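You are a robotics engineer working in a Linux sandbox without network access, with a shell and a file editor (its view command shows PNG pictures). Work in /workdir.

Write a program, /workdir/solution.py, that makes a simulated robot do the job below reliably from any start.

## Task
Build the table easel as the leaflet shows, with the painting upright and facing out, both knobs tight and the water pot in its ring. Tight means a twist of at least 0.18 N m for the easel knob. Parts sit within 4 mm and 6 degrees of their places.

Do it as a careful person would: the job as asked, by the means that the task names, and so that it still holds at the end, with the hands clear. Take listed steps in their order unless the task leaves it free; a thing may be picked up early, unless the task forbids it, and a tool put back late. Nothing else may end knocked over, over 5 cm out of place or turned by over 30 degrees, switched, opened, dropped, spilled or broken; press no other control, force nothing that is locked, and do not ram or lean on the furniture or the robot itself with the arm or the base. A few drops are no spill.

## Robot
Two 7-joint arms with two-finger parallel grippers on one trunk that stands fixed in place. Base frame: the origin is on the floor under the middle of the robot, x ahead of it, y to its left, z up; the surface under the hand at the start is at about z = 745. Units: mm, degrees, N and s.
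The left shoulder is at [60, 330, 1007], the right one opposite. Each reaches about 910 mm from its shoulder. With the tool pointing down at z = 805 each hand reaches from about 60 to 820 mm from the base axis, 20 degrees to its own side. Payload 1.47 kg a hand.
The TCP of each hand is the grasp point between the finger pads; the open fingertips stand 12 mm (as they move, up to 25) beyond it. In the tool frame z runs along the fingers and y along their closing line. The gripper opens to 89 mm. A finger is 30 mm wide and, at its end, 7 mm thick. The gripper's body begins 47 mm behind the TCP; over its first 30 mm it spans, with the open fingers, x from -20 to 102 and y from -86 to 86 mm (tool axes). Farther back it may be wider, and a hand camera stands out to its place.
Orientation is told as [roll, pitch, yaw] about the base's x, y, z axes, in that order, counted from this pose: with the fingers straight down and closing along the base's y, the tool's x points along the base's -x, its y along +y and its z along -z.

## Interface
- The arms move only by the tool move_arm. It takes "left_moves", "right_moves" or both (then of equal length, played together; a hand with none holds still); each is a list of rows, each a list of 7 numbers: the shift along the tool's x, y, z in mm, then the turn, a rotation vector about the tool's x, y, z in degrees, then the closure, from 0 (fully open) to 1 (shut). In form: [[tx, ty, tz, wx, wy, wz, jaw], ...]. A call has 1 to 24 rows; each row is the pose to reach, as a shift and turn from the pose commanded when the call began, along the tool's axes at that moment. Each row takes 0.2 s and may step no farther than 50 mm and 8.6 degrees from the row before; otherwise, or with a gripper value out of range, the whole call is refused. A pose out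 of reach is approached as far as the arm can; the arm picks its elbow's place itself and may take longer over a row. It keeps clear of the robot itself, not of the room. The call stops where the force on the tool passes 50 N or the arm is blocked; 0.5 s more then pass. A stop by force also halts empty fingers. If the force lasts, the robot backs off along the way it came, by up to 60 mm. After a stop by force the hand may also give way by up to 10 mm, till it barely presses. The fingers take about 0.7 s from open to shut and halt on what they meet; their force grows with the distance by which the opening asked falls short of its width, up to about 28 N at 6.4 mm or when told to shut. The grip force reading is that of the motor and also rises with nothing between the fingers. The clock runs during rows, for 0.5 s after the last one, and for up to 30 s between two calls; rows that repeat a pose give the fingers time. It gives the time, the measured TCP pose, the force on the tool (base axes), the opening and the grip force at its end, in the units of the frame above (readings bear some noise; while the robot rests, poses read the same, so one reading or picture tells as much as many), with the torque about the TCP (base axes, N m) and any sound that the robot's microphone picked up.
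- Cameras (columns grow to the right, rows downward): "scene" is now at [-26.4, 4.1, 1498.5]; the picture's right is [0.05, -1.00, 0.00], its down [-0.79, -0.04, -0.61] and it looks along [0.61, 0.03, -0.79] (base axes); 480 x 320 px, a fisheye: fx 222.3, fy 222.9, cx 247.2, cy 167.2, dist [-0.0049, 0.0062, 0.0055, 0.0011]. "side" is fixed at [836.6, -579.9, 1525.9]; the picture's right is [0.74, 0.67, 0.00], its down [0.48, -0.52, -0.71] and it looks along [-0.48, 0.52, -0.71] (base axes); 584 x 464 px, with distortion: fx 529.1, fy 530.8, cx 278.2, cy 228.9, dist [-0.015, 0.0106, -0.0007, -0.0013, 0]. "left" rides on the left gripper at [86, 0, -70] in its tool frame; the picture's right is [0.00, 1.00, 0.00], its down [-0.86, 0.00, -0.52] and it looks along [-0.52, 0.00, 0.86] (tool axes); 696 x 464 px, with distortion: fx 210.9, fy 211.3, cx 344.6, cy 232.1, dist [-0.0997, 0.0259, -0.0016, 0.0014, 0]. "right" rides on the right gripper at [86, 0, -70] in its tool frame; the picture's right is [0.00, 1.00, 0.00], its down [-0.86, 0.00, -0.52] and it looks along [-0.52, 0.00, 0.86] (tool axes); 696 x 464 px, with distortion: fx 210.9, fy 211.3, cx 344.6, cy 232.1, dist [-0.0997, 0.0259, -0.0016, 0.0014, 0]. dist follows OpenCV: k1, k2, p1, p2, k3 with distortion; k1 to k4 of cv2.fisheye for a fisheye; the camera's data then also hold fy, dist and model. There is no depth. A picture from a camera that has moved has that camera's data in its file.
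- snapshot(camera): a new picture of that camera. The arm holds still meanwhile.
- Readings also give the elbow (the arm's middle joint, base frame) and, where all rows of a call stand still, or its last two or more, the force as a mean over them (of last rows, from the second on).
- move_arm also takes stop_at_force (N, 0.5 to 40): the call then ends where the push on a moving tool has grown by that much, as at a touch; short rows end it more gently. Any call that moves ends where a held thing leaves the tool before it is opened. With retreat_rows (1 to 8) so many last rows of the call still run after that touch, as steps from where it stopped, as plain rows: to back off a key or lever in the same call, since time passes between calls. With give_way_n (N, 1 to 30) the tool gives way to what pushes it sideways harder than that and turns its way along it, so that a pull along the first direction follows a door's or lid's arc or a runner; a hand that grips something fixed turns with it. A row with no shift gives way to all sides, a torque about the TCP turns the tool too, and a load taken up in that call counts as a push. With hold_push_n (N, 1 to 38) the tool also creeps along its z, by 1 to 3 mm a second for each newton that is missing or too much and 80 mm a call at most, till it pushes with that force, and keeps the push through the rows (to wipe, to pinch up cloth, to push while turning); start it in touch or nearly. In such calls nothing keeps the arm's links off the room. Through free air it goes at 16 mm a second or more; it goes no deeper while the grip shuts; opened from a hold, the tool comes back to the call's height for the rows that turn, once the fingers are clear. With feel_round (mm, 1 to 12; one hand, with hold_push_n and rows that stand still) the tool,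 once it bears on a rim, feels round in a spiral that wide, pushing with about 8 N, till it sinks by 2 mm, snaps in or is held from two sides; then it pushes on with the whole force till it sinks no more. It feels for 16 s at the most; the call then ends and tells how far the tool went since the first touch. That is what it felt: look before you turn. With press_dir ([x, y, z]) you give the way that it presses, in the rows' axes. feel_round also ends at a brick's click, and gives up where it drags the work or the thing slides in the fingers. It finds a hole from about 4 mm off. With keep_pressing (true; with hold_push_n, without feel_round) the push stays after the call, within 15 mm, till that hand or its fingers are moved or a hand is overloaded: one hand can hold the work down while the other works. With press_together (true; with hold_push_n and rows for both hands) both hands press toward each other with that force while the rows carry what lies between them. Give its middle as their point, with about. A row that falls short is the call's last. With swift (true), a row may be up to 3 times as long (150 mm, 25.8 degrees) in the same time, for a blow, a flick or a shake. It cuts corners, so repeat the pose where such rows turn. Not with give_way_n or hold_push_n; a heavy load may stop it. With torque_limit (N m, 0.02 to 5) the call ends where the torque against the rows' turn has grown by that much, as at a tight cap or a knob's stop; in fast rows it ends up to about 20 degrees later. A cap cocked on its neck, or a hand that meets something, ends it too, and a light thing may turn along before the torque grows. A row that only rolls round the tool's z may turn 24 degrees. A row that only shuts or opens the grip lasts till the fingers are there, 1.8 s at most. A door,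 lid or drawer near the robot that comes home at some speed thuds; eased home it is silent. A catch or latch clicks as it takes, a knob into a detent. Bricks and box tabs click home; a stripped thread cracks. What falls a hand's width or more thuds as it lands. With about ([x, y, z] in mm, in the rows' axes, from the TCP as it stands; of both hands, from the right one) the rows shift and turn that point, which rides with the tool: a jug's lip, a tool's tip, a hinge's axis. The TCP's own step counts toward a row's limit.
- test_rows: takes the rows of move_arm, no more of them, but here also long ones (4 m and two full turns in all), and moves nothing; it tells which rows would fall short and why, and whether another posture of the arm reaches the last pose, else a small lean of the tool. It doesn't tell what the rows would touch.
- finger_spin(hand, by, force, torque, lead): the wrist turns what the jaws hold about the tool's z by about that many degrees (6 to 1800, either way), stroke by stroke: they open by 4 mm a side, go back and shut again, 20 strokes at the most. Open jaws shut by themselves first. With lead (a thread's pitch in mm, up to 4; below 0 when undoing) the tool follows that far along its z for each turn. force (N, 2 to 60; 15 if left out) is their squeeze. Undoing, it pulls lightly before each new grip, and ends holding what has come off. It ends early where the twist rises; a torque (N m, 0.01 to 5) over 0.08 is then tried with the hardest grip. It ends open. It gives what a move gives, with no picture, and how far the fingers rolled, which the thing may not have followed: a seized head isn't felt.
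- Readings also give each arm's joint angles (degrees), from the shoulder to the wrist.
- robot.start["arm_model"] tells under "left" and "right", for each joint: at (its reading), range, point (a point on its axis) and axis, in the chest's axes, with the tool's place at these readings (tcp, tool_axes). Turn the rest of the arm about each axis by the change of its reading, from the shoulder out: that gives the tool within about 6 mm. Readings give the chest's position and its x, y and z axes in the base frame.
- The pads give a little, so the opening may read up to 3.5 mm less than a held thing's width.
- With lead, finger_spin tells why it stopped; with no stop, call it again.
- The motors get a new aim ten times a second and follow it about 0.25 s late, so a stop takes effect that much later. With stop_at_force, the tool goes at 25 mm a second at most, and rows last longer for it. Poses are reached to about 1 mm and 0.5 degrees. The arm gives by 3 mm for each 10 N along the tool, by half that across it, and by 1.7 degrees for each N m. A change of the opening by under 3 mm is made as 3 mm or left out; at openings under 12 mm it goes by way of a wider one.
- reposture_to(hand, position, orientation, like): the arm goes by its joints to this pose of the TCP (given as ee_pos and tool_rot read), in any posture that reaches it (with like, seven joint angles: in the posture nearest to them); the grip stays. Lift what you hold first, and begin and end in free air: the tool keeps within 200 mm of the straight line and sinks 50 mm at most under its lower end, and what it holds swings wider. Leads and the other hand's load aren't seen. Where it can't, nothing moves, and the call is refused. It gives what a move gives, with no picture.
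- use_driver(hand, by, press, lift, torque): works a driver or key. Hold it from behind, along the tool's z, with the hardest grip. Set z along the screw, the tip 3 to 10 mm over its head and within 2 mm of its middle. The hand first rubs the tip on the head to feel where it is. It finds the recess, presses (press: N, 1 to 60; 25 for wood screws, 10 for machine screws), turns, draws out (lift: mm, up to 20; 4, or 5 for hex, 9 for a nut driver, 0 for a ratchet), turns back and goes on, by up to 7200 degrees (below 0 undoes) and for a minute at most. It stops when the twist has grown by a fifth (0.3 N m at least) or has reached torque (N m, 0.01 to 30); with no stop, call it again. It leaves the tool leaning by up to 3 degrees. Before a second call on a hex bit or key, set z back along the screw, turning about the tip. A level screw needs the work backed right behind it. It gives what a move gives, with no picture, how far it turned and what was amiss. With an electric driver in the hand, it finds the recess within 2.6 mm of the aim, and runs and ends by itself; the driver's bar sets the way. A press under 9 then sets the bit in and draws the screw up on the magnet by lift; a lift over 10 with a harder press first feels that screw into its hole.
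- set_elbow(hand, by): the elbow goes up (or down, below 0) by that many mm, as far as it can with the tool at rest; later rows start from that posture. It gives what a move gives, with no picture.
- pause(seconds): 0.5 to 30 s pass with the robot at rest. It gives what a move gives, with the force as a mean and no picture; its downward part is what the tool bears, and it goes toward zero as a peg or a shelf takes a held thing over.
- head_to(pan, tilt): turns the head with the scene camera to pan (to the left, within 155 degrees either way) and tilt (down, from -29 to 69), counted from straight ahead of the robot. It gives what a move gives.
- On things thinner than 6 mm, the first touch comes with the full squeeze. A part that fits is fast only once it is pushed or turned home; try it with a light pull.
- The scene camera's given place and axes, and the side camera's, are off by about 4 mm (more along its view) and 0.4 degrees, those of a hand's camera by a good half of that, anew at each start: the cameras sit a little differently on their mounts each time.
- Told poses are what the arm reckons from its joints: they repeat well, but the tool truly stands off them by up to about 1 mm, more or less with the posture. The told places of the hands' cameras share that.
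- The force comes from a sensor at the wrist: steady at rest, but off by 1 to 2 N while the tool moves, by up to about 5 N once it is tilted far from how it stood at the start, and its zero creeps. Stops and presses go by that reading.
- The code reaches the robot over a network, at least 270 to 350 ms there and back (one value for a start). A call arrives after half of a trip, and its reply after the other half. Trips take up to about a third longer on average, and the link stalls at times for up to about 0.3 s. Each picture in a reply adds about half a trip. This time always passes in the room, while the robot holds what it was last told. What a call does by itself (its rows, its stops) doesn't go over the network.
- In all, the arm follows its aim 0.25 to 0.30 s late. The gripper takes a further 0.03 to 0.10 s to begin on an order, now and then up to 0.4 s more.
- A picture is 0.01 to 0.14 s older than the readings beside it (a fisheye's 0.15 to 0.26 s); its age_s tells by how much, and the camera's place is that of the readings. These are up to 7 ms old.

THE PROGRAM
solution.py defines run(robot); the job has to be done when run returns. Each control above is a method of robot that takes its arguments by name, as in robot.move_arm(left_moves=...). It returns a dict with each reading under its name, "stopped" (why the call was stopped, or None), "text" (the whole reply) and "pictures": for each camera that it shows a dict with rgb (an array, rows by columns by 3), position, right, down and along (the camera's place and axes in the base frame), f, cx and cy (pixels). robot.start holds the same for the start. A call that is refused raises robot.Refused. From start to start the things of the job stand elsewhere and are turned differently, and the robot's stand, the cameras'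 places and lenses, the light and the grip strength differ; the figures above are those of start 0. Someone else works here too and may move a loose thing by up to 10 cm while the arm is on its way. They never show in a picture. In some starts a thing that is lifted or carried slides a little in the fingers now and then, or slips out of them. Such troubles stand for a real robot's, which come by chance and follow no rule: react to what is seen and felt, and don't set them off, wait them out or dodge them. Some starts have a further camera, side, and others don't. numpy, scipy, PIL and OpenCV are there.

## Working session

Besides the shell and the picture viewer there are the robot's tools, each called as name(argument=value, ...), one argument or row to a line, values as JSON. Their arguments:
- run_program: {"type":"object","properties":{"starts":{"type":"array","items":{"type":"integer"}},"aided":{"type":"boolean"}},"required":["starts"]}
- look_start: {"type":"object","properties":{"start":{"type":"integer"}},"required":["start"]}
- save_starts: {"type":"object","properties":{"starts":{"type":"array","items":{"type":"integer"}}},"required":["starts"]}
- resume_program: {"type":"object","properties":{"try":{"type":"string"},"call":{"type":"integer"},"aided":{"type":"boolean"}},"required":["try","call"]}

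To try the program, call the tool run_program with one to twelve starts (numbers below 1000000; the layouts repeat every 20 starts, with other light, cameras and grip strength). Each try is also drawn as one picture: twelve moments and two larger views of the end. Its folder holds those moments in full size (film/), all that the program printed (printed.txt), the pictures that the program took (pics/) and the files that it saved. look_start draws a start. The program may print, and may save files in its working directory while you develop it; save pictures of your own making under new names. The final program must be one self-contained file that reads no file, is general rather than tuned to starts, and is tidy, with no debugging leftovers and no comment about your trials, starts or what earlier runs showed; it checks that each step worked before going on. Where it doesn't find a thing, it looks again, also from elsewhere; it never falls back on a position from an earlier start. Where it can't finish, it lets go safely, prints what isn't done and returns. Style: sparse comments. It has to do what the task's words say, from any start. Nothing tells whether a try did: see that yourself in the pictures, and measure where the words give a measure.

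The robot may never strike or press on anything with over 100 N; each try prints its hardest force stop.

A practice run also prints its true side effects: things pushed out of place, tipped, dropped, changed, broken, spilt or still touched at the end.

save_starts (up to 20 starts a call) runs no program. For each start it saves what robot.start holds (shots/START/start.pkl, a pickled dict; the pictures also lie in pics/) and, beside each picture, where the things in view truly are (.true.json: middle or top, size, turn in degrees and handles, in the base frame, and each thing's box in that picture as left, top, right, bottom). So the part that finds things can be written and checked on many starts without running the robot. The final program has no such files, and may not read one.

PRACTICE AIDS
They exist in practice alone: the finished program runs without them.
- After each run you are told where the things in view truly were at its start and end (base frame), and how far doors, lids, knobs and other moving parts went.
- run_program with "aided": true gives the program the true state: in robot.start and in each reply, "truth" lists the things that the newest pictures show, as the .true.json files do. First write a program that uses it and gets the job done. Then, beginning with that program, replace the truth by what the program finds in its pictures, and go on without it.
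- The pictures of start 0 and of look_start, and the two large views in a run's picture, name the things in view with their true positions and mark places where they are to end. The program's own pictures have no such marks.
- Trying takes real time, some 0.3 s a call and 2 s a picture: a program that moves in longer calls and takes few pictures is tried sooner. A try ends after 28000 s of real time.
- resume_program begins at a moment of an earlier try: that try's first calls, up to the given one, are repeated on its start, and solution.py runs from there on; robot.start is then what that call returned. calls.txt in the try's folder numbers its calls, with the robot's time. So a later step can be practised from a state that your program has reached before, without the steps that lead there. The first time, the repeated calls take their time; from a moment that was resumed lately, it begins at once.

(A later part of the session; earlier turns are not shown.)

View /workdir/runs/040_start332/film.png

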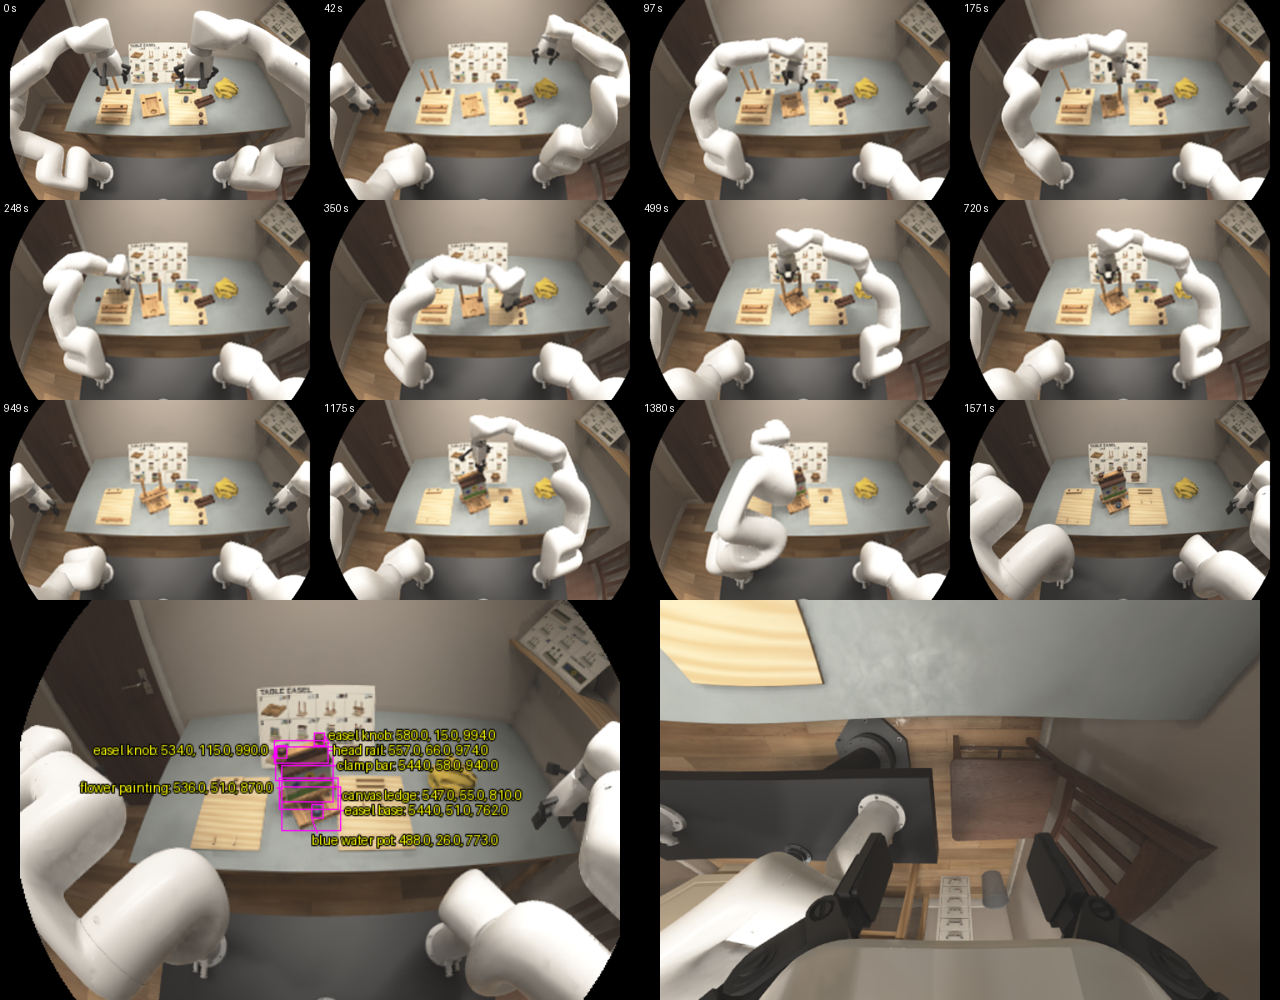

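```bash
cd /workdir && cat runs/040_start332/printed.txt; ls runs/040_start332/pics | wc -l; awk 'NR>=195 && NR<=330' runs/040_start332/calls.txt | cut -c1-170
```

```text
Held up: the riser slipped out of the fingers.
Held up: the right hand met something on its way.
Held up: the right hand met something on its way.
Held up: the right hand met something on its way.
Held up: the right hand met something on its way.
Held up: the right hand met something on its way.
Held up: the right hand met something on its way.
Held up: the right hand met something on its way.
Held up: the right hand met something on its way.
Held up: the right hand met something on its way.
Held up: the right hand met something on its way.
Held up: the base has moved.
Held up: there is no free way for the right hand.
A knob is tightened with 0.27 N m.
A knob is tightened with 0.30 N m.
The easel is built.
396
195 406.4 s snapshot
196 407.9 s move_arm
197 408.2 s snapshot
198 410.5 s move_arm
199 410.9 s snapshot
200 414.2 s move_arm
201 416.9 s move_arm
202 419.0 s move_arm
203 419.4 s snapshot
204 425.7 s move_arm
205 426.1 s snapshot
206 431.5 s move_arm
207 431.9 s snapshot
208 435.7 s move_arm
209 436.0 s snapshot
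210 442.6 s move_arm
211 442.9 s snapshot
212 455.8 s move_arm
213 458.4 s move_arm
214 462.2 s move_arm
215 462.5 s snapshot
216 468.5 s move_arm
217 468.9 s snapshot
218 474.4 s move_arm
219 474.7 s snapshot
220 478.5 s move_arm
221 478.9 s snapshot
222 485.5 s move_arm
223 485.9 s snapshot
224 498.6 s move_arm
225 501.4 s move_arm
226 505.3 s move_arm
227 505.7 s snapshot
228 514.4 s move_arm
229 514.7 s snapshot
230 520.2 s move_arm
231 520.5 s snapshot
232 524.3 s move_arm
233 524.7 s snapshot
234 531.3 s move_arm
235 531.7 s snapshot
236 544.5 s move_arm
237 547.2 s move_arm
238 550.3 s move_arm
239 550.6 s snapshot
240 557.2 s move_arm
241 557.6 s snapshot
242 563.0 s move_arm
243 563.4 s snapshot
244 567.2 s move_arm
245 567.5 s snapshot
246 574.1 s move_arm
247 574.5 s snapshot
248 590.6 s move_arm
249 593.4 s move_arm
250 596.6 s move_arm
251 597.0 s snapshot
252 600.2 s move_arm
253 600.5 s snapshot
254 606.0 s move_arm
255 606.4 s snapshot
256 610.2 s move_arm
257 610.5 s snapshot
258 617.4 s move_arm
259 617.7 s snapshot
260 633.8 s move_arm
261 636.5 s move_arm
262 640.1 s move_arm
263 640.5 s snapshot
264 643.5 s move_arm
265 643.9 s snapshot
266 649.4 s move_arm
267 649.7 s snapshot
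268 653.5 s move_arm
269 653.9 s snapshot
270 660.7 s move_arm
271 661.1 s snapshot
272 677.2 s move_arm
273 679.9 s move_arm
274 683.6 s move_arm
275 684.0 s snapshot
276 686.5 s move_arm
277 686.8 s snapshot
278 692.3 s move_arm
279 692.7 s snapshot
280 696.5 s move_arm
281 696.8 s snapshot
282 703.7 s move_arm
283 704.0 s snapshot
284 720.0 s move_arm
285 722.7 s move_arm
286 725.4 s move_arm
287 725.8 s snapshot
288 729.4 s move_arm
289 729.8 s snapshot
290 735.2 s move_arm
291 735.6 s snapshot
292 739.4 s move_arm
293 739.8 s snapshot
294 746.6 s move_arm
295 747.0 s snapshot
296 763.0 s move_arm
297 765.7 s move_arm
298 768.4 s move_arm
299 768.7 s snapshot
300 772.7 s move_arm
301 773.1 s snapshot
302 778.5 s move_arm
303 778.9 s snapshot
304 782.7 s move_arm
305 783.0 s snapshot
306 790.0 s move_arm
307 790.4 s snapshot
308 806.5 s move_arm
309 809.2 s move_arm
310 812.1 s move_arm
311 812.4 s snapshot
312 820.4 s move_arm
313 820.7 s snapshot
314 826.2 s move_arm
315 826.5 s snapshot
316 830.3 s move_arm
317 830.7 s snapshot
318 837.7 s move_arm
319 838.0 s snapshot
320 854.6 s move_arm
321 855.0 s snapshot
322 863.5 s move_arm
323 867.2 s move_arm
324 867.5 s snapshot
325 869.4 s move_arm
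326 869.8 s snapshot
327 871.4 s move_arm
328 871.7 s snapshot
329 873.5 s move_arm
330 876.4 s move_arm
```

```bash
cd /workdir; ls dev dev/src; wc -l dev/src/*
```

```text
added nominal screwing + draw_plumb; testing aided harness (forced lean when base x>500)
032 (aided 200,201,120,221,205,203,207): lean fixed. 120: pot slipped, rolled to x=129 against robot (not found; AREA starts at 150). 201: knob missed 11x (look into)

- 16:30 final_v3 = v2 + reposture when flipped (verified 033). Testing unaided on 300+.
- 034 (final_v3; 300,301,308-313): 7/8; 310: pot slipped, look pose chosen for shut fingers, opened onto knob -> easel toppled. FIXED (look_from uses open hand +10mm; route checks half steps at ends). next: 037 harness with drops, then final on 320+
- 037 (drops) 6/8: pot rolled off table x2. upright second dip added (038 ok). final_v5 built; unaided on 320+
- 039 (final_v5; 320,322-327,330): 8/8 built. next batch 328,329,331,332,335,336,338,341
dev:
c_parts_old.py
chk.py
dv.py
e1.py
e2.py
e3.py
e4.py
e5.py
e6.py
e7.py
e8.py
ed.py
ex.py
final_v1.py
final_v2.py
final_v3.py
final_v4.py
final_v5.py
harness_last.py
kb.py
kn.py
lib0.py
m1.txt
m2.txt
m_after.txt
m_before.txt
meas.py
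mk.sh
mock.py
mock2.py
mock3.py
p1.py
rp.py
rs.py
src
st.py
t.py
t1.py
t10.py
t11.py
t12.py
t13.py
t14.py
t15.py
t16.py
t17.py
t18.py
t19.py
t2.py
t20.py
t21.py
t22.py
t23.py
t24.py
t25.py
t26.py
t27.py
t28.py
t29.py
t3.py
t30.py
t31.py
t32.py
t33.py
t34.py
t35.py
t36.py
t37.py
t38.py
t39.py
t4.py
t40.py
t41.py
t42.py
t5.py
t6.py
t7.py
t8.py
t9.py
trace.py
viz.py
x1.py

dev/src:
a_geometry.py
b_shapes.py
c_views.py
d_parts.py
e_search.py
f_arm.py
g_bench.py
h_handling.py
i_steps.py
  129 dev/src/a_geometry.py
  156 dev/src/b_shapes.py
  199 dev/src/c_views.py
   96 dev/src/d_parts.py
  268 dev/src/e_search.py
  221 dev/src/f_arm.py
  294 dev/src/g_bench.py
  252 dev/src/h_handling.py
  293 dev/src/i_steps.py
 1908 total
```

```bash
cd /workdir && cat dev/src/f_arm.py dev/src/g_bench.py
```

```text
# ---------------------------------------------------------------- the arms

OPEN, UPPER_ARM, FOREARM, WRIST_OFFSET, HAND_LENGTH = 88.8, 297.7, 351.2, 76.0, 247.0
EASY_POSTURE = [-30, -40, -10, 135, -5, 85, -30]
SLIDING = slack([3, 0.3, 3], [0.3, 2, 0.3])
IDLE_HAND = Obstacle([box(-60, 120, -80, 80, -300, 25)])
SHOULDER = Obstacle([box(-100, 100, -70, 70, -260, 110), box(-70, 70, -100, 100, -260, 110)])


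class Mishap(Exception):
    """A step went wrong and may be tried again."""


class Defeat(Exception):
    """A step can't be done."""


def reach_of_tips(width):
    return np.sqrt(55 ** 2 - (width / 2 - 8.9) ** 2) - 30


def hand_shape(width):
    """What the hand hides from its camera."""
    tip, half = reach_of_tips(width), width / 2
    return Obstacle([box(-16, 16, s * half, s * (half + 14), tip - 40, tip) for s in SIDES]
                    + [box(-14, 14, s * 0.85 * half, s * (half + 46), -70, tip - 38) for s in SIDES]
                    + [box(-20, 32, -54, 54, -150, -42)])


def hand_balls(width):
    """Balls (x, y, z, radius) that cover the gripper, its camera and the wrist."""
    tip, half = reach_of_tips(width), width / 2
    side = np.array([(x, half + 3.5, tip - 3.5, 3.5) for x in (-12, -4, 4, 12)]
                    + [(x, half + 6.5, tip - z, 7) for x in (-8.5, 0, 8.5) for z in (14, 24, 34)]
                    + [(0, half + 11, tip - 46, 15), (0, half + 26, tip - 61, 17), (5, 29, -70, 27), (0, 18, -110, 38)])
    return np.r_[side, side * [1, -1, 1, 1], [(5, 0, -70, 27), (-39, 0, -91, 24), (92, 0, -79, 26), (60, 0, -105, 22),
                                              (0, 0, -150, 45), (0, 0, -195, 55), (0, 0, -250, 58)]]


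def load_balls(kind, hold):
    cells = apply(hold, lattice([kind.bounds], 16))
    return np.c_[cells, np.full(len(cells), 9.0)]


class Arm:
    """aim is the commanded pose, load the thing in the fingers and hold its pose in the tool's axes."""

    def __init__(self, robot, hand):
        self.robot, self.hand, self.reply = robot, hand, robot.start
        model = robot.start["arm_model"][hand]
        self.shoulder = robot.start["chest position"] + np.array(model["point"][0]) @ robot.start["chest axes"]
        self.side, self.sense = np.sign(self.shoulder[1]), np.sign(np.dot(model["axis"][6], model["tool_axes"][2]))
        self.mount, self.aim, self.opening = [np.eye(4)], self.pose, OPEN
        self.aside = tool_pose([250, self.side * 530, TABLE + 315], 180)
        self.load = self.hold = self.sighting = self.clearness = None

    def read(self, name):
        return np.array(self.reply[f"{self.hand}_{name}"], float)

    @property
    def pose(self):
        roll, pitch, yaw = self.read("tool_rot")
        return flat(self.read("ee_pos"), yaw) @ turn(EY, pitch) @ turn(EX, roll) @ DOWN

    @property
    def roll(self):
        return self.sense * self.read("joint angles")[6]

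    @property
    def wound_up(self):
        """Whether the elbow has swung so far that the first joint is near its end."""
        return abs(self.read("joint angles")[0]) > 140

    def bearing(self, point):
        return heading(point - self.shoulder)

    def posture(self, poses):
        """With the elbow up: points on the forearm, the last joint's roll, and how near the arm is to its limits."""
        x, z = poses[:, :3, 0], poses[:, :3, 2]
        flange = poses[:, :3, 3] - HAND_LENGTH * z - self.shoulder
        forearm = unit(flange * [1, 1, 0])
        for _ in range(4):
            out = across(forearm, z)
            wrist = flange - WRIST_OFFSET * out
            span, line = length(wrist), unit(wrist)
            up = across(EZ, line)
            dip = np.arccos(np.clip((FOREARM ** 2 + span ** 2 - UPPER_ARM ** 2) / (2 * FOREARM * span), -1, 1))[:, None]
            forearm = np.cos(dip + 0.22) * line - np.sin(dip + 0.22) * up
        to_elbow = FOREARM * (np.sin(dip) * up - np.cos(dip) * line)
        links = self.shoulder + wrist[:, None] + np.linspace(0, 0.6, 4)[:, None] * to_elbow[:, None]
        roll = np.degrees(np.arctan2(dot(np.cross(out, x), z), dot(out, x)))
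        limits = np.c_[ramp(span, 585, 644), ramp(span, 230, 100), ramp(dot(forearm, z), 0.85, 0.99),
                       ramp(dot(across(z, forearm), across(up, forearm)), -0.4, 0.3), ramp(np.abs(roll), 110, 160)]
        return links, roll, limits

    def call(self, control, **arguments):
        try:
            self.reply = control(**arguments)
        except self.robot.Refused as refusal:
            raise Mishap(f"a move of the {self.hand} arm was refused") from refusal

    def unwind(self):
        """In free air: turns the shoulder back if it has swung round, and raises the elbow."""
        with contextlib.suppress(Mishap):
            if abs(self.read("joint angles")[2]) > 90 and not self.load:
                self.call(self.robot.reposture_to, hand=self.hand, position=self.read("ee_pos").tolist(),
                          orientation=self.read("tool_rot").tolist(), like=EASY_POSTURE)
                self.aim = self.pose
        with contextlib.suppress(Mishap):
            if abs(self.read("joint angles")[2]) > 20:
                self.call(self.robot.set_elbow, hand=self.hand, by=300)

    def play(self, poses, **limits):
        """Runs through the poses, a row each. Tells whether it was stopped on the way."""
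        for first in range(0, len(poses), 24):
            start, batch = self.aim, poses[first:first + 24]
            steps = [inverse(start) @ pose for pose in batch]
            rows = np.array([[*step[:3, 3], *turn_vector(step), 1 - self.opening / OPEN] for step in steps])
            self.call(self.robot.move_arm, **{self.hand + "_moves": rows.tolist()}, **limits)
            self.aim, stopped = batch[-1], self.reply["stopped"]
            if stopped and "row's line" in stopped:
                way = (self.aim - start)[:3, 3]
                self.aim = blend(start, self.aim, (self.pose - start)[:3, 3] @ way / (way @ way + 1e-6))
            if distance(self.aim, self.pose) > 6 or angle_between(self.aim, self.pose) > 4:
                self.aim, stopped = self.pose, True
            elif stopped and "row's line" not in stopped:
                self.aim = self.pose
            if self.load:
                self.check_grip()
            if stopped:
                return True
        return False

    def check_grip(self):
        """An upright that slides down in the fingers may be caught by its stud."""
        if "left the tool" in str(self.reply["stopped"]):
            self.call(self.robot.pause, seconds=0.5)
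        load, width = self.load, self.read("width")
        if width < 3:
            self.load, pose = None, self.pose @ self.hold
            load.pose, load.fallen = raised(pose, TABLE + 8 - load.kind.lowest(pose)), True
            raise Mishap(f"the {load.kind.name} slipped out of the fingers")
        drop = 221 - apply(inverse(self.hold), reach_of_tips(width) * EZ)[2]
        if load.kind is UPRIGHT and width < 12 and drop > 20:
            self.hold, self.sighting = self.hold @ shift(z=-drop), self.sighting @ shift(z=-drop)
            raise Mishap("the upright has slid in the fingers")

    def go(self, *goals, step=40.0, **limits):
        poses = [self.aim]
        for goal in goals:
            start = poses[-1]
            count = int(max(distance(start, goal) / step, angle_between(start, goal) / 8)) + 1
            poses += [blend(start, goal, (i + 1) / count) for i in range(count)]
        return self.play(poses[1:], **limits)

    def put(self, *goals, **limits):
        """Takes the load through these poses."""
        return self.go(*[goal @ inverse(self.hold) for goal in goals], **limits)

    def feel(self, goal, force=2.5, step=2.0):
        """Takes the load toward the goal till it touches. Tells how far above the goal it ends."""
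        self.put(goal, step=step, stop_at_force=force)
        return (self.pose @ self.hold - goal)[2, 3]

    def spin(self, by, step, sink=0.0, **limits):
        """Sinks along the tool's z, then rolls round it."""
        start = self.aim @ shift(z=sink)
        return self.play([start @ turn(EZ, angle) for angle in np.linspace(0, by, int(abs(by) / step) + 2)], **limits)

    def grip(self, opening):
        if opening and self.load:
            self.load.pose, self.load = self.pose @ self.hold, None
        self.opening = min(opening, OPEN)
        self.play([self.aim])

    def let_go(self, opening, *retreat):
        self.grip(opening)
        self.go(*retreat, step=20)

    def take(self, thing, hold, others):
        """Notes where the thing shows in the fingers before it is lifted. Tells how clearly."""
        view = self.look()
        others = others + [view.blockers.pop()[:2]]
        pose = fit(thing.kind, self.pose @ hold, [view], SLIDING, (5, 3, 1.5), others)
        self.load, self.hold, self.sighting = thing, hold, inverse(view.pose) @ pose
        self.clearness = agreement(thing.kind, pose, [view], others)[0]
        return self.clearness

    def look(self, reply=None):
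        view = View((reply or self.robot.snapshot(camera=self.hand))["pictures"][self.hand], self.mount)
        hand = hand_shape(self.read("width")), self.pose
        if self.load:
            self.follow_load(view, [hand])
            view.blockers.append((self.load.kind, self.load.pose, 2.5))
        view.blockers.append((*hand, 2.5))
        return view

    def follow_load(self, view, hand):
        """If the load no longer shows where it did when it was taken, finds how it has slid in the fingers."""
        kind, before, tool = self.load.kind, view.pose @ self.sighting, self.pose

        def share(pose):
            return agreement(kind, pose, [view], hand)[0]

        def slide(drop, pivot):
            return about(tool[:3, 3], turn(tool[:3, 1], pivot)) @ shift(z=-drop)

        near, far = (0.82, (0, 6, 12), (0,), 1, 0.8), (0.5, range(0, 60, 7), (0, -6, 6, -12, 12, -20, 20), 2, 0.6)
        for doubt, drops, pivots, freedom, enough in (near, far):
            if share(before) < doubt * self.clearness:
                starts = [fit(kind, slide(drop, pivot) @ before, [view], 1.7 * SLIDING, (12, 7), hand)
                          for drop in drops for pivot in pivots]
                slid = best_fit(kind, [before] + starts, [view], hand, freedom * SLIDING).pose
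                if share(slid) > max(enough * self.clearness, share(before) + 0.1):
                    drop = (apply(before, kind.middle) - apply(slid, kind.middle))[2]
                    change = slide(drop, 0) if kind.radius < SMALL else slid @ inverse(before)
                    self.hold, self.sighting = inverse(tool) @ change @ tool @ self.hold, inverse(view.pose) @ slid
                    break
        self.load.pose = tool @ self.hold


# ---------------------------------------------------------------- the table and the ways across it

KIT = {BASE: 1, UPRIGHT: 2, PAINTING: 1, LEDGE: 1, CLAMP: 1, RAIL: 1, POT: 1, RISER: 2, KNOB: 2}
LEAST_MERIT = {PAINTING: 0.16, POT: 0.26, UPRIGHT: 0.33, BASE: 0.35, RAIL: 0.38}
AREA, OVERHEAD, STUD_TIP = ((150, -620), (860, 580)), TABLE + 300, 243.5
STATIONS = {"left": ((390, 330), (520, 370), (580, 60), (320, 110)),
            "right": ((300, -340), (600, -350), (540, -130), (360, -70))}
UNSEEN = Obstacle([box(190, 1100, -900, 900, 0, 265)])


class Bench:
    """What is known of the things on the table: parts of the kit, boards, and fixtures to keep clear of."""

    def __init__(self, robot):
        self.arms = [Arm(robot, hand) for hand in HANDS]
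        self.first_views = [arm.look(robot.start) for arm in self.arms]
        self.parts, self.boards, self.fixtures = [], [], [Thing(UNSEEN, shift(z=TABLE))]
        self.spots, self.refuted = [], []
        self.station_shifts, self.chance, self.wary_drives = itertools.cycle((0, 45, -45)), np.random.default_rng(0), 0

    def loose(self, kind):
        return [part for part in self.parts if part.kind is kind and part.seat is None]

    def built_in(self, *kinds):
        return [part for part in self.parts if part.seat is not None and part.kind in (kinds or KIT)]

    def standing(self, *besides):
        return [part for part in self.parts if part not in besides and all(part is not arm.load for arm in self.arms)]

    @property
    def base(self):
        if not self.loose(BASE):
            raise Mishap("the base is not to be seen")
        return self.loose(BASE)[0]

    def move_base(self, pose):
        self.base.pose = pose
        for part in self.built_in():
            part.pose = pose @ part.seat

    def gaps(self, arm, poses, balls, ignored=None):
        """For each pose, how far each ball of the hand and forearm is from anything else; and the balls' radii."""
        links = arm.posture(poses)[0]
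        centres = np.concatenate([balls[:, :3] @ poses[:, :3, :3].mT + poses[:, None, :3, 3], links], 1).reshape(-1, 3)
        sizes = np.r_[balls[:, 3], np.full(links.shape[1], 55.0)]
        radii = np.tile(sizes, len(poses))
        gaps = np.minimum(centres[:, 2] - radii - TABLE - 18 * (radii > 20), 50)
        idle = self.arms[arm is self.arms[0]]
        others = [Thing(IDLE_HAND, idle.aside), Thing(SHOULDER, shift(*idle.shoulder))]
        for thing in self.standing(ignored) + self.boards + self.fixtures + others:
            local = apply(inverse(thing.pose), centres)
            near = gap_to(thing.kind.bounds[None], local) - radii < gaps
            gaps[near] = np.minimum(gaps[near], gap_to(thing.kind.hull, local[near]) - radii[near])
        return gaps.reshape(len(poses), -1), sizes

    def awkwardness(self, arm, poses, balls, ignored=None):
        """For each pose, 0 where it is easy, a few where it is tight, and over 100 where it can't be taken."""
        listed = np.reshape(poses, (-1, 4, 4))
        limits, (gaps, radii) = arm.posture(listed)[2], self.gaps(arm, listed, balls, ignored)
        tight = ramp(gaps, 2 + 0.8 * radii, -2).max(1)
        cost = (2 * (limits ** 2).sum(1) + 5 * tight ** 2 + 8 * ramp(gaps.min(1), 1, -2)
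                + 100 * (np.maximum(limits.max(1), tight) >= 1))
        return cost.reshape(np.shape(poses)[:-2])

    @staticmethod
    def cover(arm):
        if arm.load:
            return np.r_[hand_balls(arm.read("width")), load_balls(arm.load.kind, arm.hold)]
        return hand_balls(arm.opening)

    def routes(self, arm, goal):
        """Ways to the goal, short and low ones first. The hand turns the way that its last joint allows."""
        def counts(way):
            legs = np.diff(way, axis=0)
            return np.ceil(np.maximum(length(legs[:, :3]) / 35, length(legs[:, 3:]) / 6.5) - 0.01).astype(int)

        def effort(way):
            if arm.load:
                return counts(way) @ ((way[1:, 2] + way[:-1, 2]) / 2 - TABLE) ** 2
            return length(np.diff(way[:, :3], axis=0)).sum()

        start, end = (np.r_[pose[:3, 3], lean_and_yaw(pose)] for pose in (arm.aim, goal))
        spin = arm.roll - arm.posture(goal[None])[1][0] + arm.bearing(end[:3]) - arm.bearing(start[:3])
        end[6] = start[6] + spin + wrap(end[6] - start[6] - spin)
        straight, low = np.array([start, start, (start + end) / 2, end, end]), max(start[2], end[2])
        heights = [low] + [z for z in TABLE + np.arange(120, 420, 35) if z > low + 10]
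        plain, detours = [straight], np.r_[circle(90, 0, 6), circle(190, 0, 6)]
        for z, detour in itertools.product(heights, [np.zeros(3), *detours]):
            plain.append(straight.copy())
            plain[-1][1:4, 2] = z
            plain[-1][2, :3] += detour
        for detour, share in itertools.product(detours, (0.4, 1) if arm.load and end[2] > start[2] + 60 else ()):
            plain.append(np.array([start, start, end, end, end]))
            plain[-1][3, :3] += detour
            plain[-1][2, :3] = start[:3] + share * (plain[-1][3] - start)[:3] * [1, 1, 0]
        winding = np.tile(straight, (400, 1, 1))
        winding[:, 1:4, :2] += self.chance.normal(0, [[45], [130], [45]], (400, 3, 2)) * np.linspace([[0.8]], 3, 400)
        winding[:, 1:4, 2] += self.chance.uniform(0, [200, 280, 200], (400, 3))
        winding[:, 1:4, 3:6] *= self.chance.uniform(-0.5, 1, (400, 3, 1))
        for way in sorted(plain, key=effort) + list(winding):
            rows = [row for a, b, count in zip(way, way[1:], counts(way)) for row in np.linspace(a, b, count + 1)[1:]]
            yield np.array([placed(turn(row[3:6]) @ turn(EZ, row[6]) @ DOWN, row[:3]) for row in rows[:-1] + [end]])

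    def route(self, arm, goal):
        balls, best, best_margin = self.cover(arm), None, -99
        ends = np.array([arm.aim, goal])
        at_ends = np.maximum(self.gaps(arm, ends, balls)[0].min(1), 0)
        for poses in self.routes(arm, goal):
            if arm.posture(poses)[2][:, :2].max() < 1:
                checked = np.r_[poses, [blend(arm.aim, poses[0], 0.5), blend([arm.aim, *poses][-2], goal, 0.5)]]
                gaps = self.gaps(arm, checked, balls)[0].min(1)
                wanted = (at_ends - 2 + 0.15 * length(checked[:, None, :3, 3] - ends[:, :3, 3])).min(1)
                margin = (gaps - np.minimum(wanted, 18)).min()
                if margin >= 0:
                    return poses
                if margin > best_margin and (gaps > np.minimum(wanted, 4)).all():
                    best, best_margin = poses, margin
        if best is None:
            self.sidestep(arm)
            raise Mishap(f"there is no free way for the {arm.hand} hand")
        return best

    def sidestep(self, arm):
        """Feels its way to an easier pose nearby."""
        steps = self.chance.normal([0, 0, 30], [40, 40, 15], (12, 3))
        ways = np.array([[shift(*share * step) @ arm.aim for share in (0.4, 0.7, 1)] for step in steps])
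        arm.go(ways[self.awkwardness(arm, ways, self.cover(arm)).sum(1).argmin(), -1], step=5, stop_at_force=4)

    def drive(self, arm, goal):
        """Takes the hand to the goal. For a while after a bump it goes slowly and by feel."""
        for last in (False, False, True):
            self.wary_drives -= 1
            stopped = arm.play(self.route(arm, goal), **{"stop_at_force": 6} if self.wary_drives > 0 else {})
            if not stopped:
                break
            if length(arm.read("wrist_force")) > 9 or "force" in str(arm.reply["stopped"]):
                self.wary_drives = 6
                arm.go(raised(arm.aim, 40), step=5, stop_at_force=8)
                self.sidestep(arm)
                arm.look()
                raise Mishap(f"the {arm.hand} hand met something on its way")
            self.sidestep(arm)
            if last:
                raise Mishap(f"the {arm.hand} hand is held up on its way")
        astray = distance(arm.aim, arm.pose) > 1.5 or angle_between(arm.aim, arm.pose) > 0.8
        arm.aim = blend(arm.aim, arm.pose, 1 if astray else 0.25)

    def park(self, arm):
        if distance(arm.aim, arm.aside) > 10:
            self.drive(arm, arm.aside)
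            arm.unwind()

    def travel(self, arm, goal):
        self.park(self.arms[arm is self.arms[0]])
        for _ in range(2):
            if arm.wound_up:
                self.park(arm)
            self.drive(arm, goal)
            if not arm.wound_up:
                break

    def look_from(self, arm, poses, count):
        """Views from the first of the poses that can be taken, if need be from higher up. Shut fingers open there."""
        choices = np.array([[raised(pose, height) for height in (0, 30, 70, 120, 170)] for pose in poses])
        balls = self.cover(arm) if arm.load else np.r_[self.cover(arm), hand_balls(OPEN)] + [0, 0, 0, 10]
        costs = self.awkwardness(arm, choices, balls) + (1.2 if arm.load else 0.4) * np.arange(5)
        views = []
        for i in np.argsort(np.maximum(costs.min(1), 2), kind="stable")[:count]:
            if costs[i].min() < 100:
                self.travel(arm, choices[i, costs[i].argmin()])
                if not arm.opening and not arm.load:
                    arm.grip(OPEN)
                views.append(arm.look())
        return views or [arm.look()]

    def overview(self):
        """Views of the whole table, each time from other places."""
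        views, offset = [], next(self.station_shifts)
        for arm in self.arms:
            stations = [tool_pose([x - offset, y + arm.side * offset, OVERHEAD], 180) for x, y in STATIONS[arm.hand]]
            views += self.look_from(arm, stations, len(stations))
        return views

    def take_stock(self, chart, kinds, fallen=False):
        """Finds what is missing of these kinds. What a close look has refuted counts for less."""
        for kind in kinds:
            self.parts = [part for part in self.parts if part.merit or part not in self.loose(kind)]
            missing = KIT[kind] - sum(part.kind is kind for part in self.parts)
            refuted = [thing for thing in self.refuted if thing.kind is kind]
            found = chart.find(kind, missing + len(refuted), self.parts, fallen) if missing else []
            self.parts += sorted(found, key=lambda thing: -thing.merit * (1.5 + has_room(thing, refuted)))[:missing]

    def find_tall_parts(self, chart):
        """Starts the stock afresh with the base, the uprights in their holder and the painting in its slot."""
        self.parts = self.loose(BASE)
        self.take_stock(chart, [BASE])
        for rack in chart.find(RACK, 1, self.parts):
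            self.parts += [Thing(UPRIGHT, rack.pose @ shift(*place), rack.merit) for place in IN_RACK]
            self.parts.append(Thing(HOLDER, rack.pose))
        self.take_stock(chart, (UPRIGHT, PAINTING))
        self.parts += [Thing(SLOT, painting.pose) for painting in self.loose(PAINTING)]

    def survey(self):
        for arm in self.arms:
            self.park(arm)
        views = self.overview()
        self.parts = []
        self.find_tall_parts(Chart(views, *AREA))
        self.fixtures = find_leaflet(self.first_views + views)
        for arm in reversed(self.arms):
            self.calibrate(arm)
        chart = Chart(views, *AREA)
        self.boards = [Thing(BOARD, flat([*board.middle[:2], TABLE], yaw_of(board.pose)))
                       for board in chart.find(BOARD, 2, [])]
        self.find_tall_parts(chart)
        self.take_stock(chart, KIT)
        self.fixtures += chart.cloth()
        self.spots = [spot for spot in chart.bare_spots()
                      if all(gap_to(BOARD.hull, apply(inverse(board.pose), [spot])) > 45 for board in self.boards)]
        self.spots += [apply(board.pose, [x, y, 8])
                       for board in self.boards for x in range(-80, 81, 40) for y in (-62, 62)]
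        return True

    def calibrate(self, arm):
        """Finds how the camera sits on its mount, from views of the base all round."""
        base, stations = self.base, []
        for roll, pitch in ((0, -12), (120, 0), (55, 18), (-55, 18), (-120, 0)):
            yaw = arm.bearing(base.middle) + 180 + roll
            stations.append(tool_pose(base.middle, yaw, pitch) @ shift(0, 0, -150))
        views = self.look_from(arm, stations, len(stations))
        marks = lattice([BASE.bounds], 80)

        def misses(change, seen):
            found = [apply(view.told @ twist(change[:6]) @ pose, marks) for view, pose in zip(views, seen)]
            expected = apply(base.pose @ twist(change[6:]), marks)
            return np.r_[np.ravel(found - expected) / 0.5, change[:6] / slack(2.5, 0.3)]

        for _ in range(2):
            seen = [inverse(view.pose) @ fit(BASE, base.pose, [view]) for view in views]
            change = least_squares(misses, np.zeros(12), loss="soft_l1", x_scale="jac", args=(seen,)).x
            arm.mount[0], pose = twist(change[:6]), base.pose @ twist(change[6:])
            base.pose = flat(pose[:3, 3], yaw_of(pose))

    def locate(self, arm, thing, yaw):
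        """Looks closely for the thing round about its last place. Gives the views."""
        kind, middle = thing.kind, thing.middle
        above = [tool_pose(middle + 165 * EZ, way) for way in (yaw, arm.bearing(middle) + 180)]
        offsets = (0, 50), (-30, -50), (60, 0), (-70, 0), (50, 90), (50, -90), (-70, 90), (-70, -90)
        offsets = apply(turn(EZ, 50 * max(thing.tries - 1, 0)), np.c_[offsets, np.zeros(8)])
        views = self.look_from(arm, [pose @ shift(*offset) for pose in above for offset in offsets], 2 + thing.fallen)
        known = self.standing(thing) if kind is not BASE else self.standing(thing, *self.built_in())
        best, least, reach = polish(thing, views, outlines(known)), LEAST_MERIT.get(kind, 0.44), 150 + kind.radius
        best.merit *= has_room(best, [other for other in known if other.kind is kind])
        for fallen, enough in ((False, 1 if kind.fold == ROUND else SURE), (True, least + 0.05 + 0.2 * thing.fallen)):
            if best.merit < enough:
                chart = Chart(views, middle[:2] - reach, middle[:2] + reach)
                chart.top[:] = 1
                found = [polish(other, views, outlines(known)) for other in chart.find(kind, 1, known, fallen)]
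                best = max([best] + [other for other in found if has_room(other, known)], key=lambda other: other.merit)
        thing.merit = best.merit * (best.merit > least)
        if not thing.merit:
            self.refuted.append(Thing(kind, thing.pose))
            raise Mishap(f"the {kind.name} is no longer where it was")
        thing.pose = best.pose
        return views

    def check_base(self, arm, views):
        """Brings the base's pose up to date. Tells whether it still stood where it was."""
        base, others = self.base, outlines(self.standing(self.base))
        pose = fit(BASE, base.pose, views, slack([5, 5, 2], [0.05, 0.05, 3]), others=others)
        share, shown = agreement(BASE, pose, views, others)
        last_share, last_shown = agreement(BASE, pose, views[-1:], others)
        stayed = (share > 0.3 or shown < 20) and (last_share > 0.25 or last_shown < 30)
        if stayed:
            base.pose = blend(base.pose, raised(pose, (base.pose - pose)[2, 3]), ramp(shown, 30, 120))
        else:
            self.locate(arm, base, lean_and_yaw(arm.aim)[3])
        self.move_base(base.pose)
        return stayed

    def check_studs(self, views):
        """The uprights have play in their sockets: finds how they lean."""
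        for upright in self.built_in(UPRIGHT):
            foot, others = upright.seat[:3, 3], outlines(self.standing(upright))
            offsets = sorted(lattice([square(0, 0, 13, 0, 0)], 0.52), key=length)
            if agreement(STUD, upright.pose, views, others)[1] < 20:
                continue
            pose = sweep(STUD, [self.base.pose @ shift(*foot + offset) for offset in offsets], views, others)
            pose = fit(STUD, pose, views, slack([1, 1, 0.3], [0.01, 0.01, 2]), (1.5, 1.5), others)
            tip = apply(inverse(self.base.pose) @ pose, [0, 0, 237.5])
            upright.seat = placed(aligning(EZ, unit(tip - foot)), foot)
        self.move_base(self.base.pose)
```

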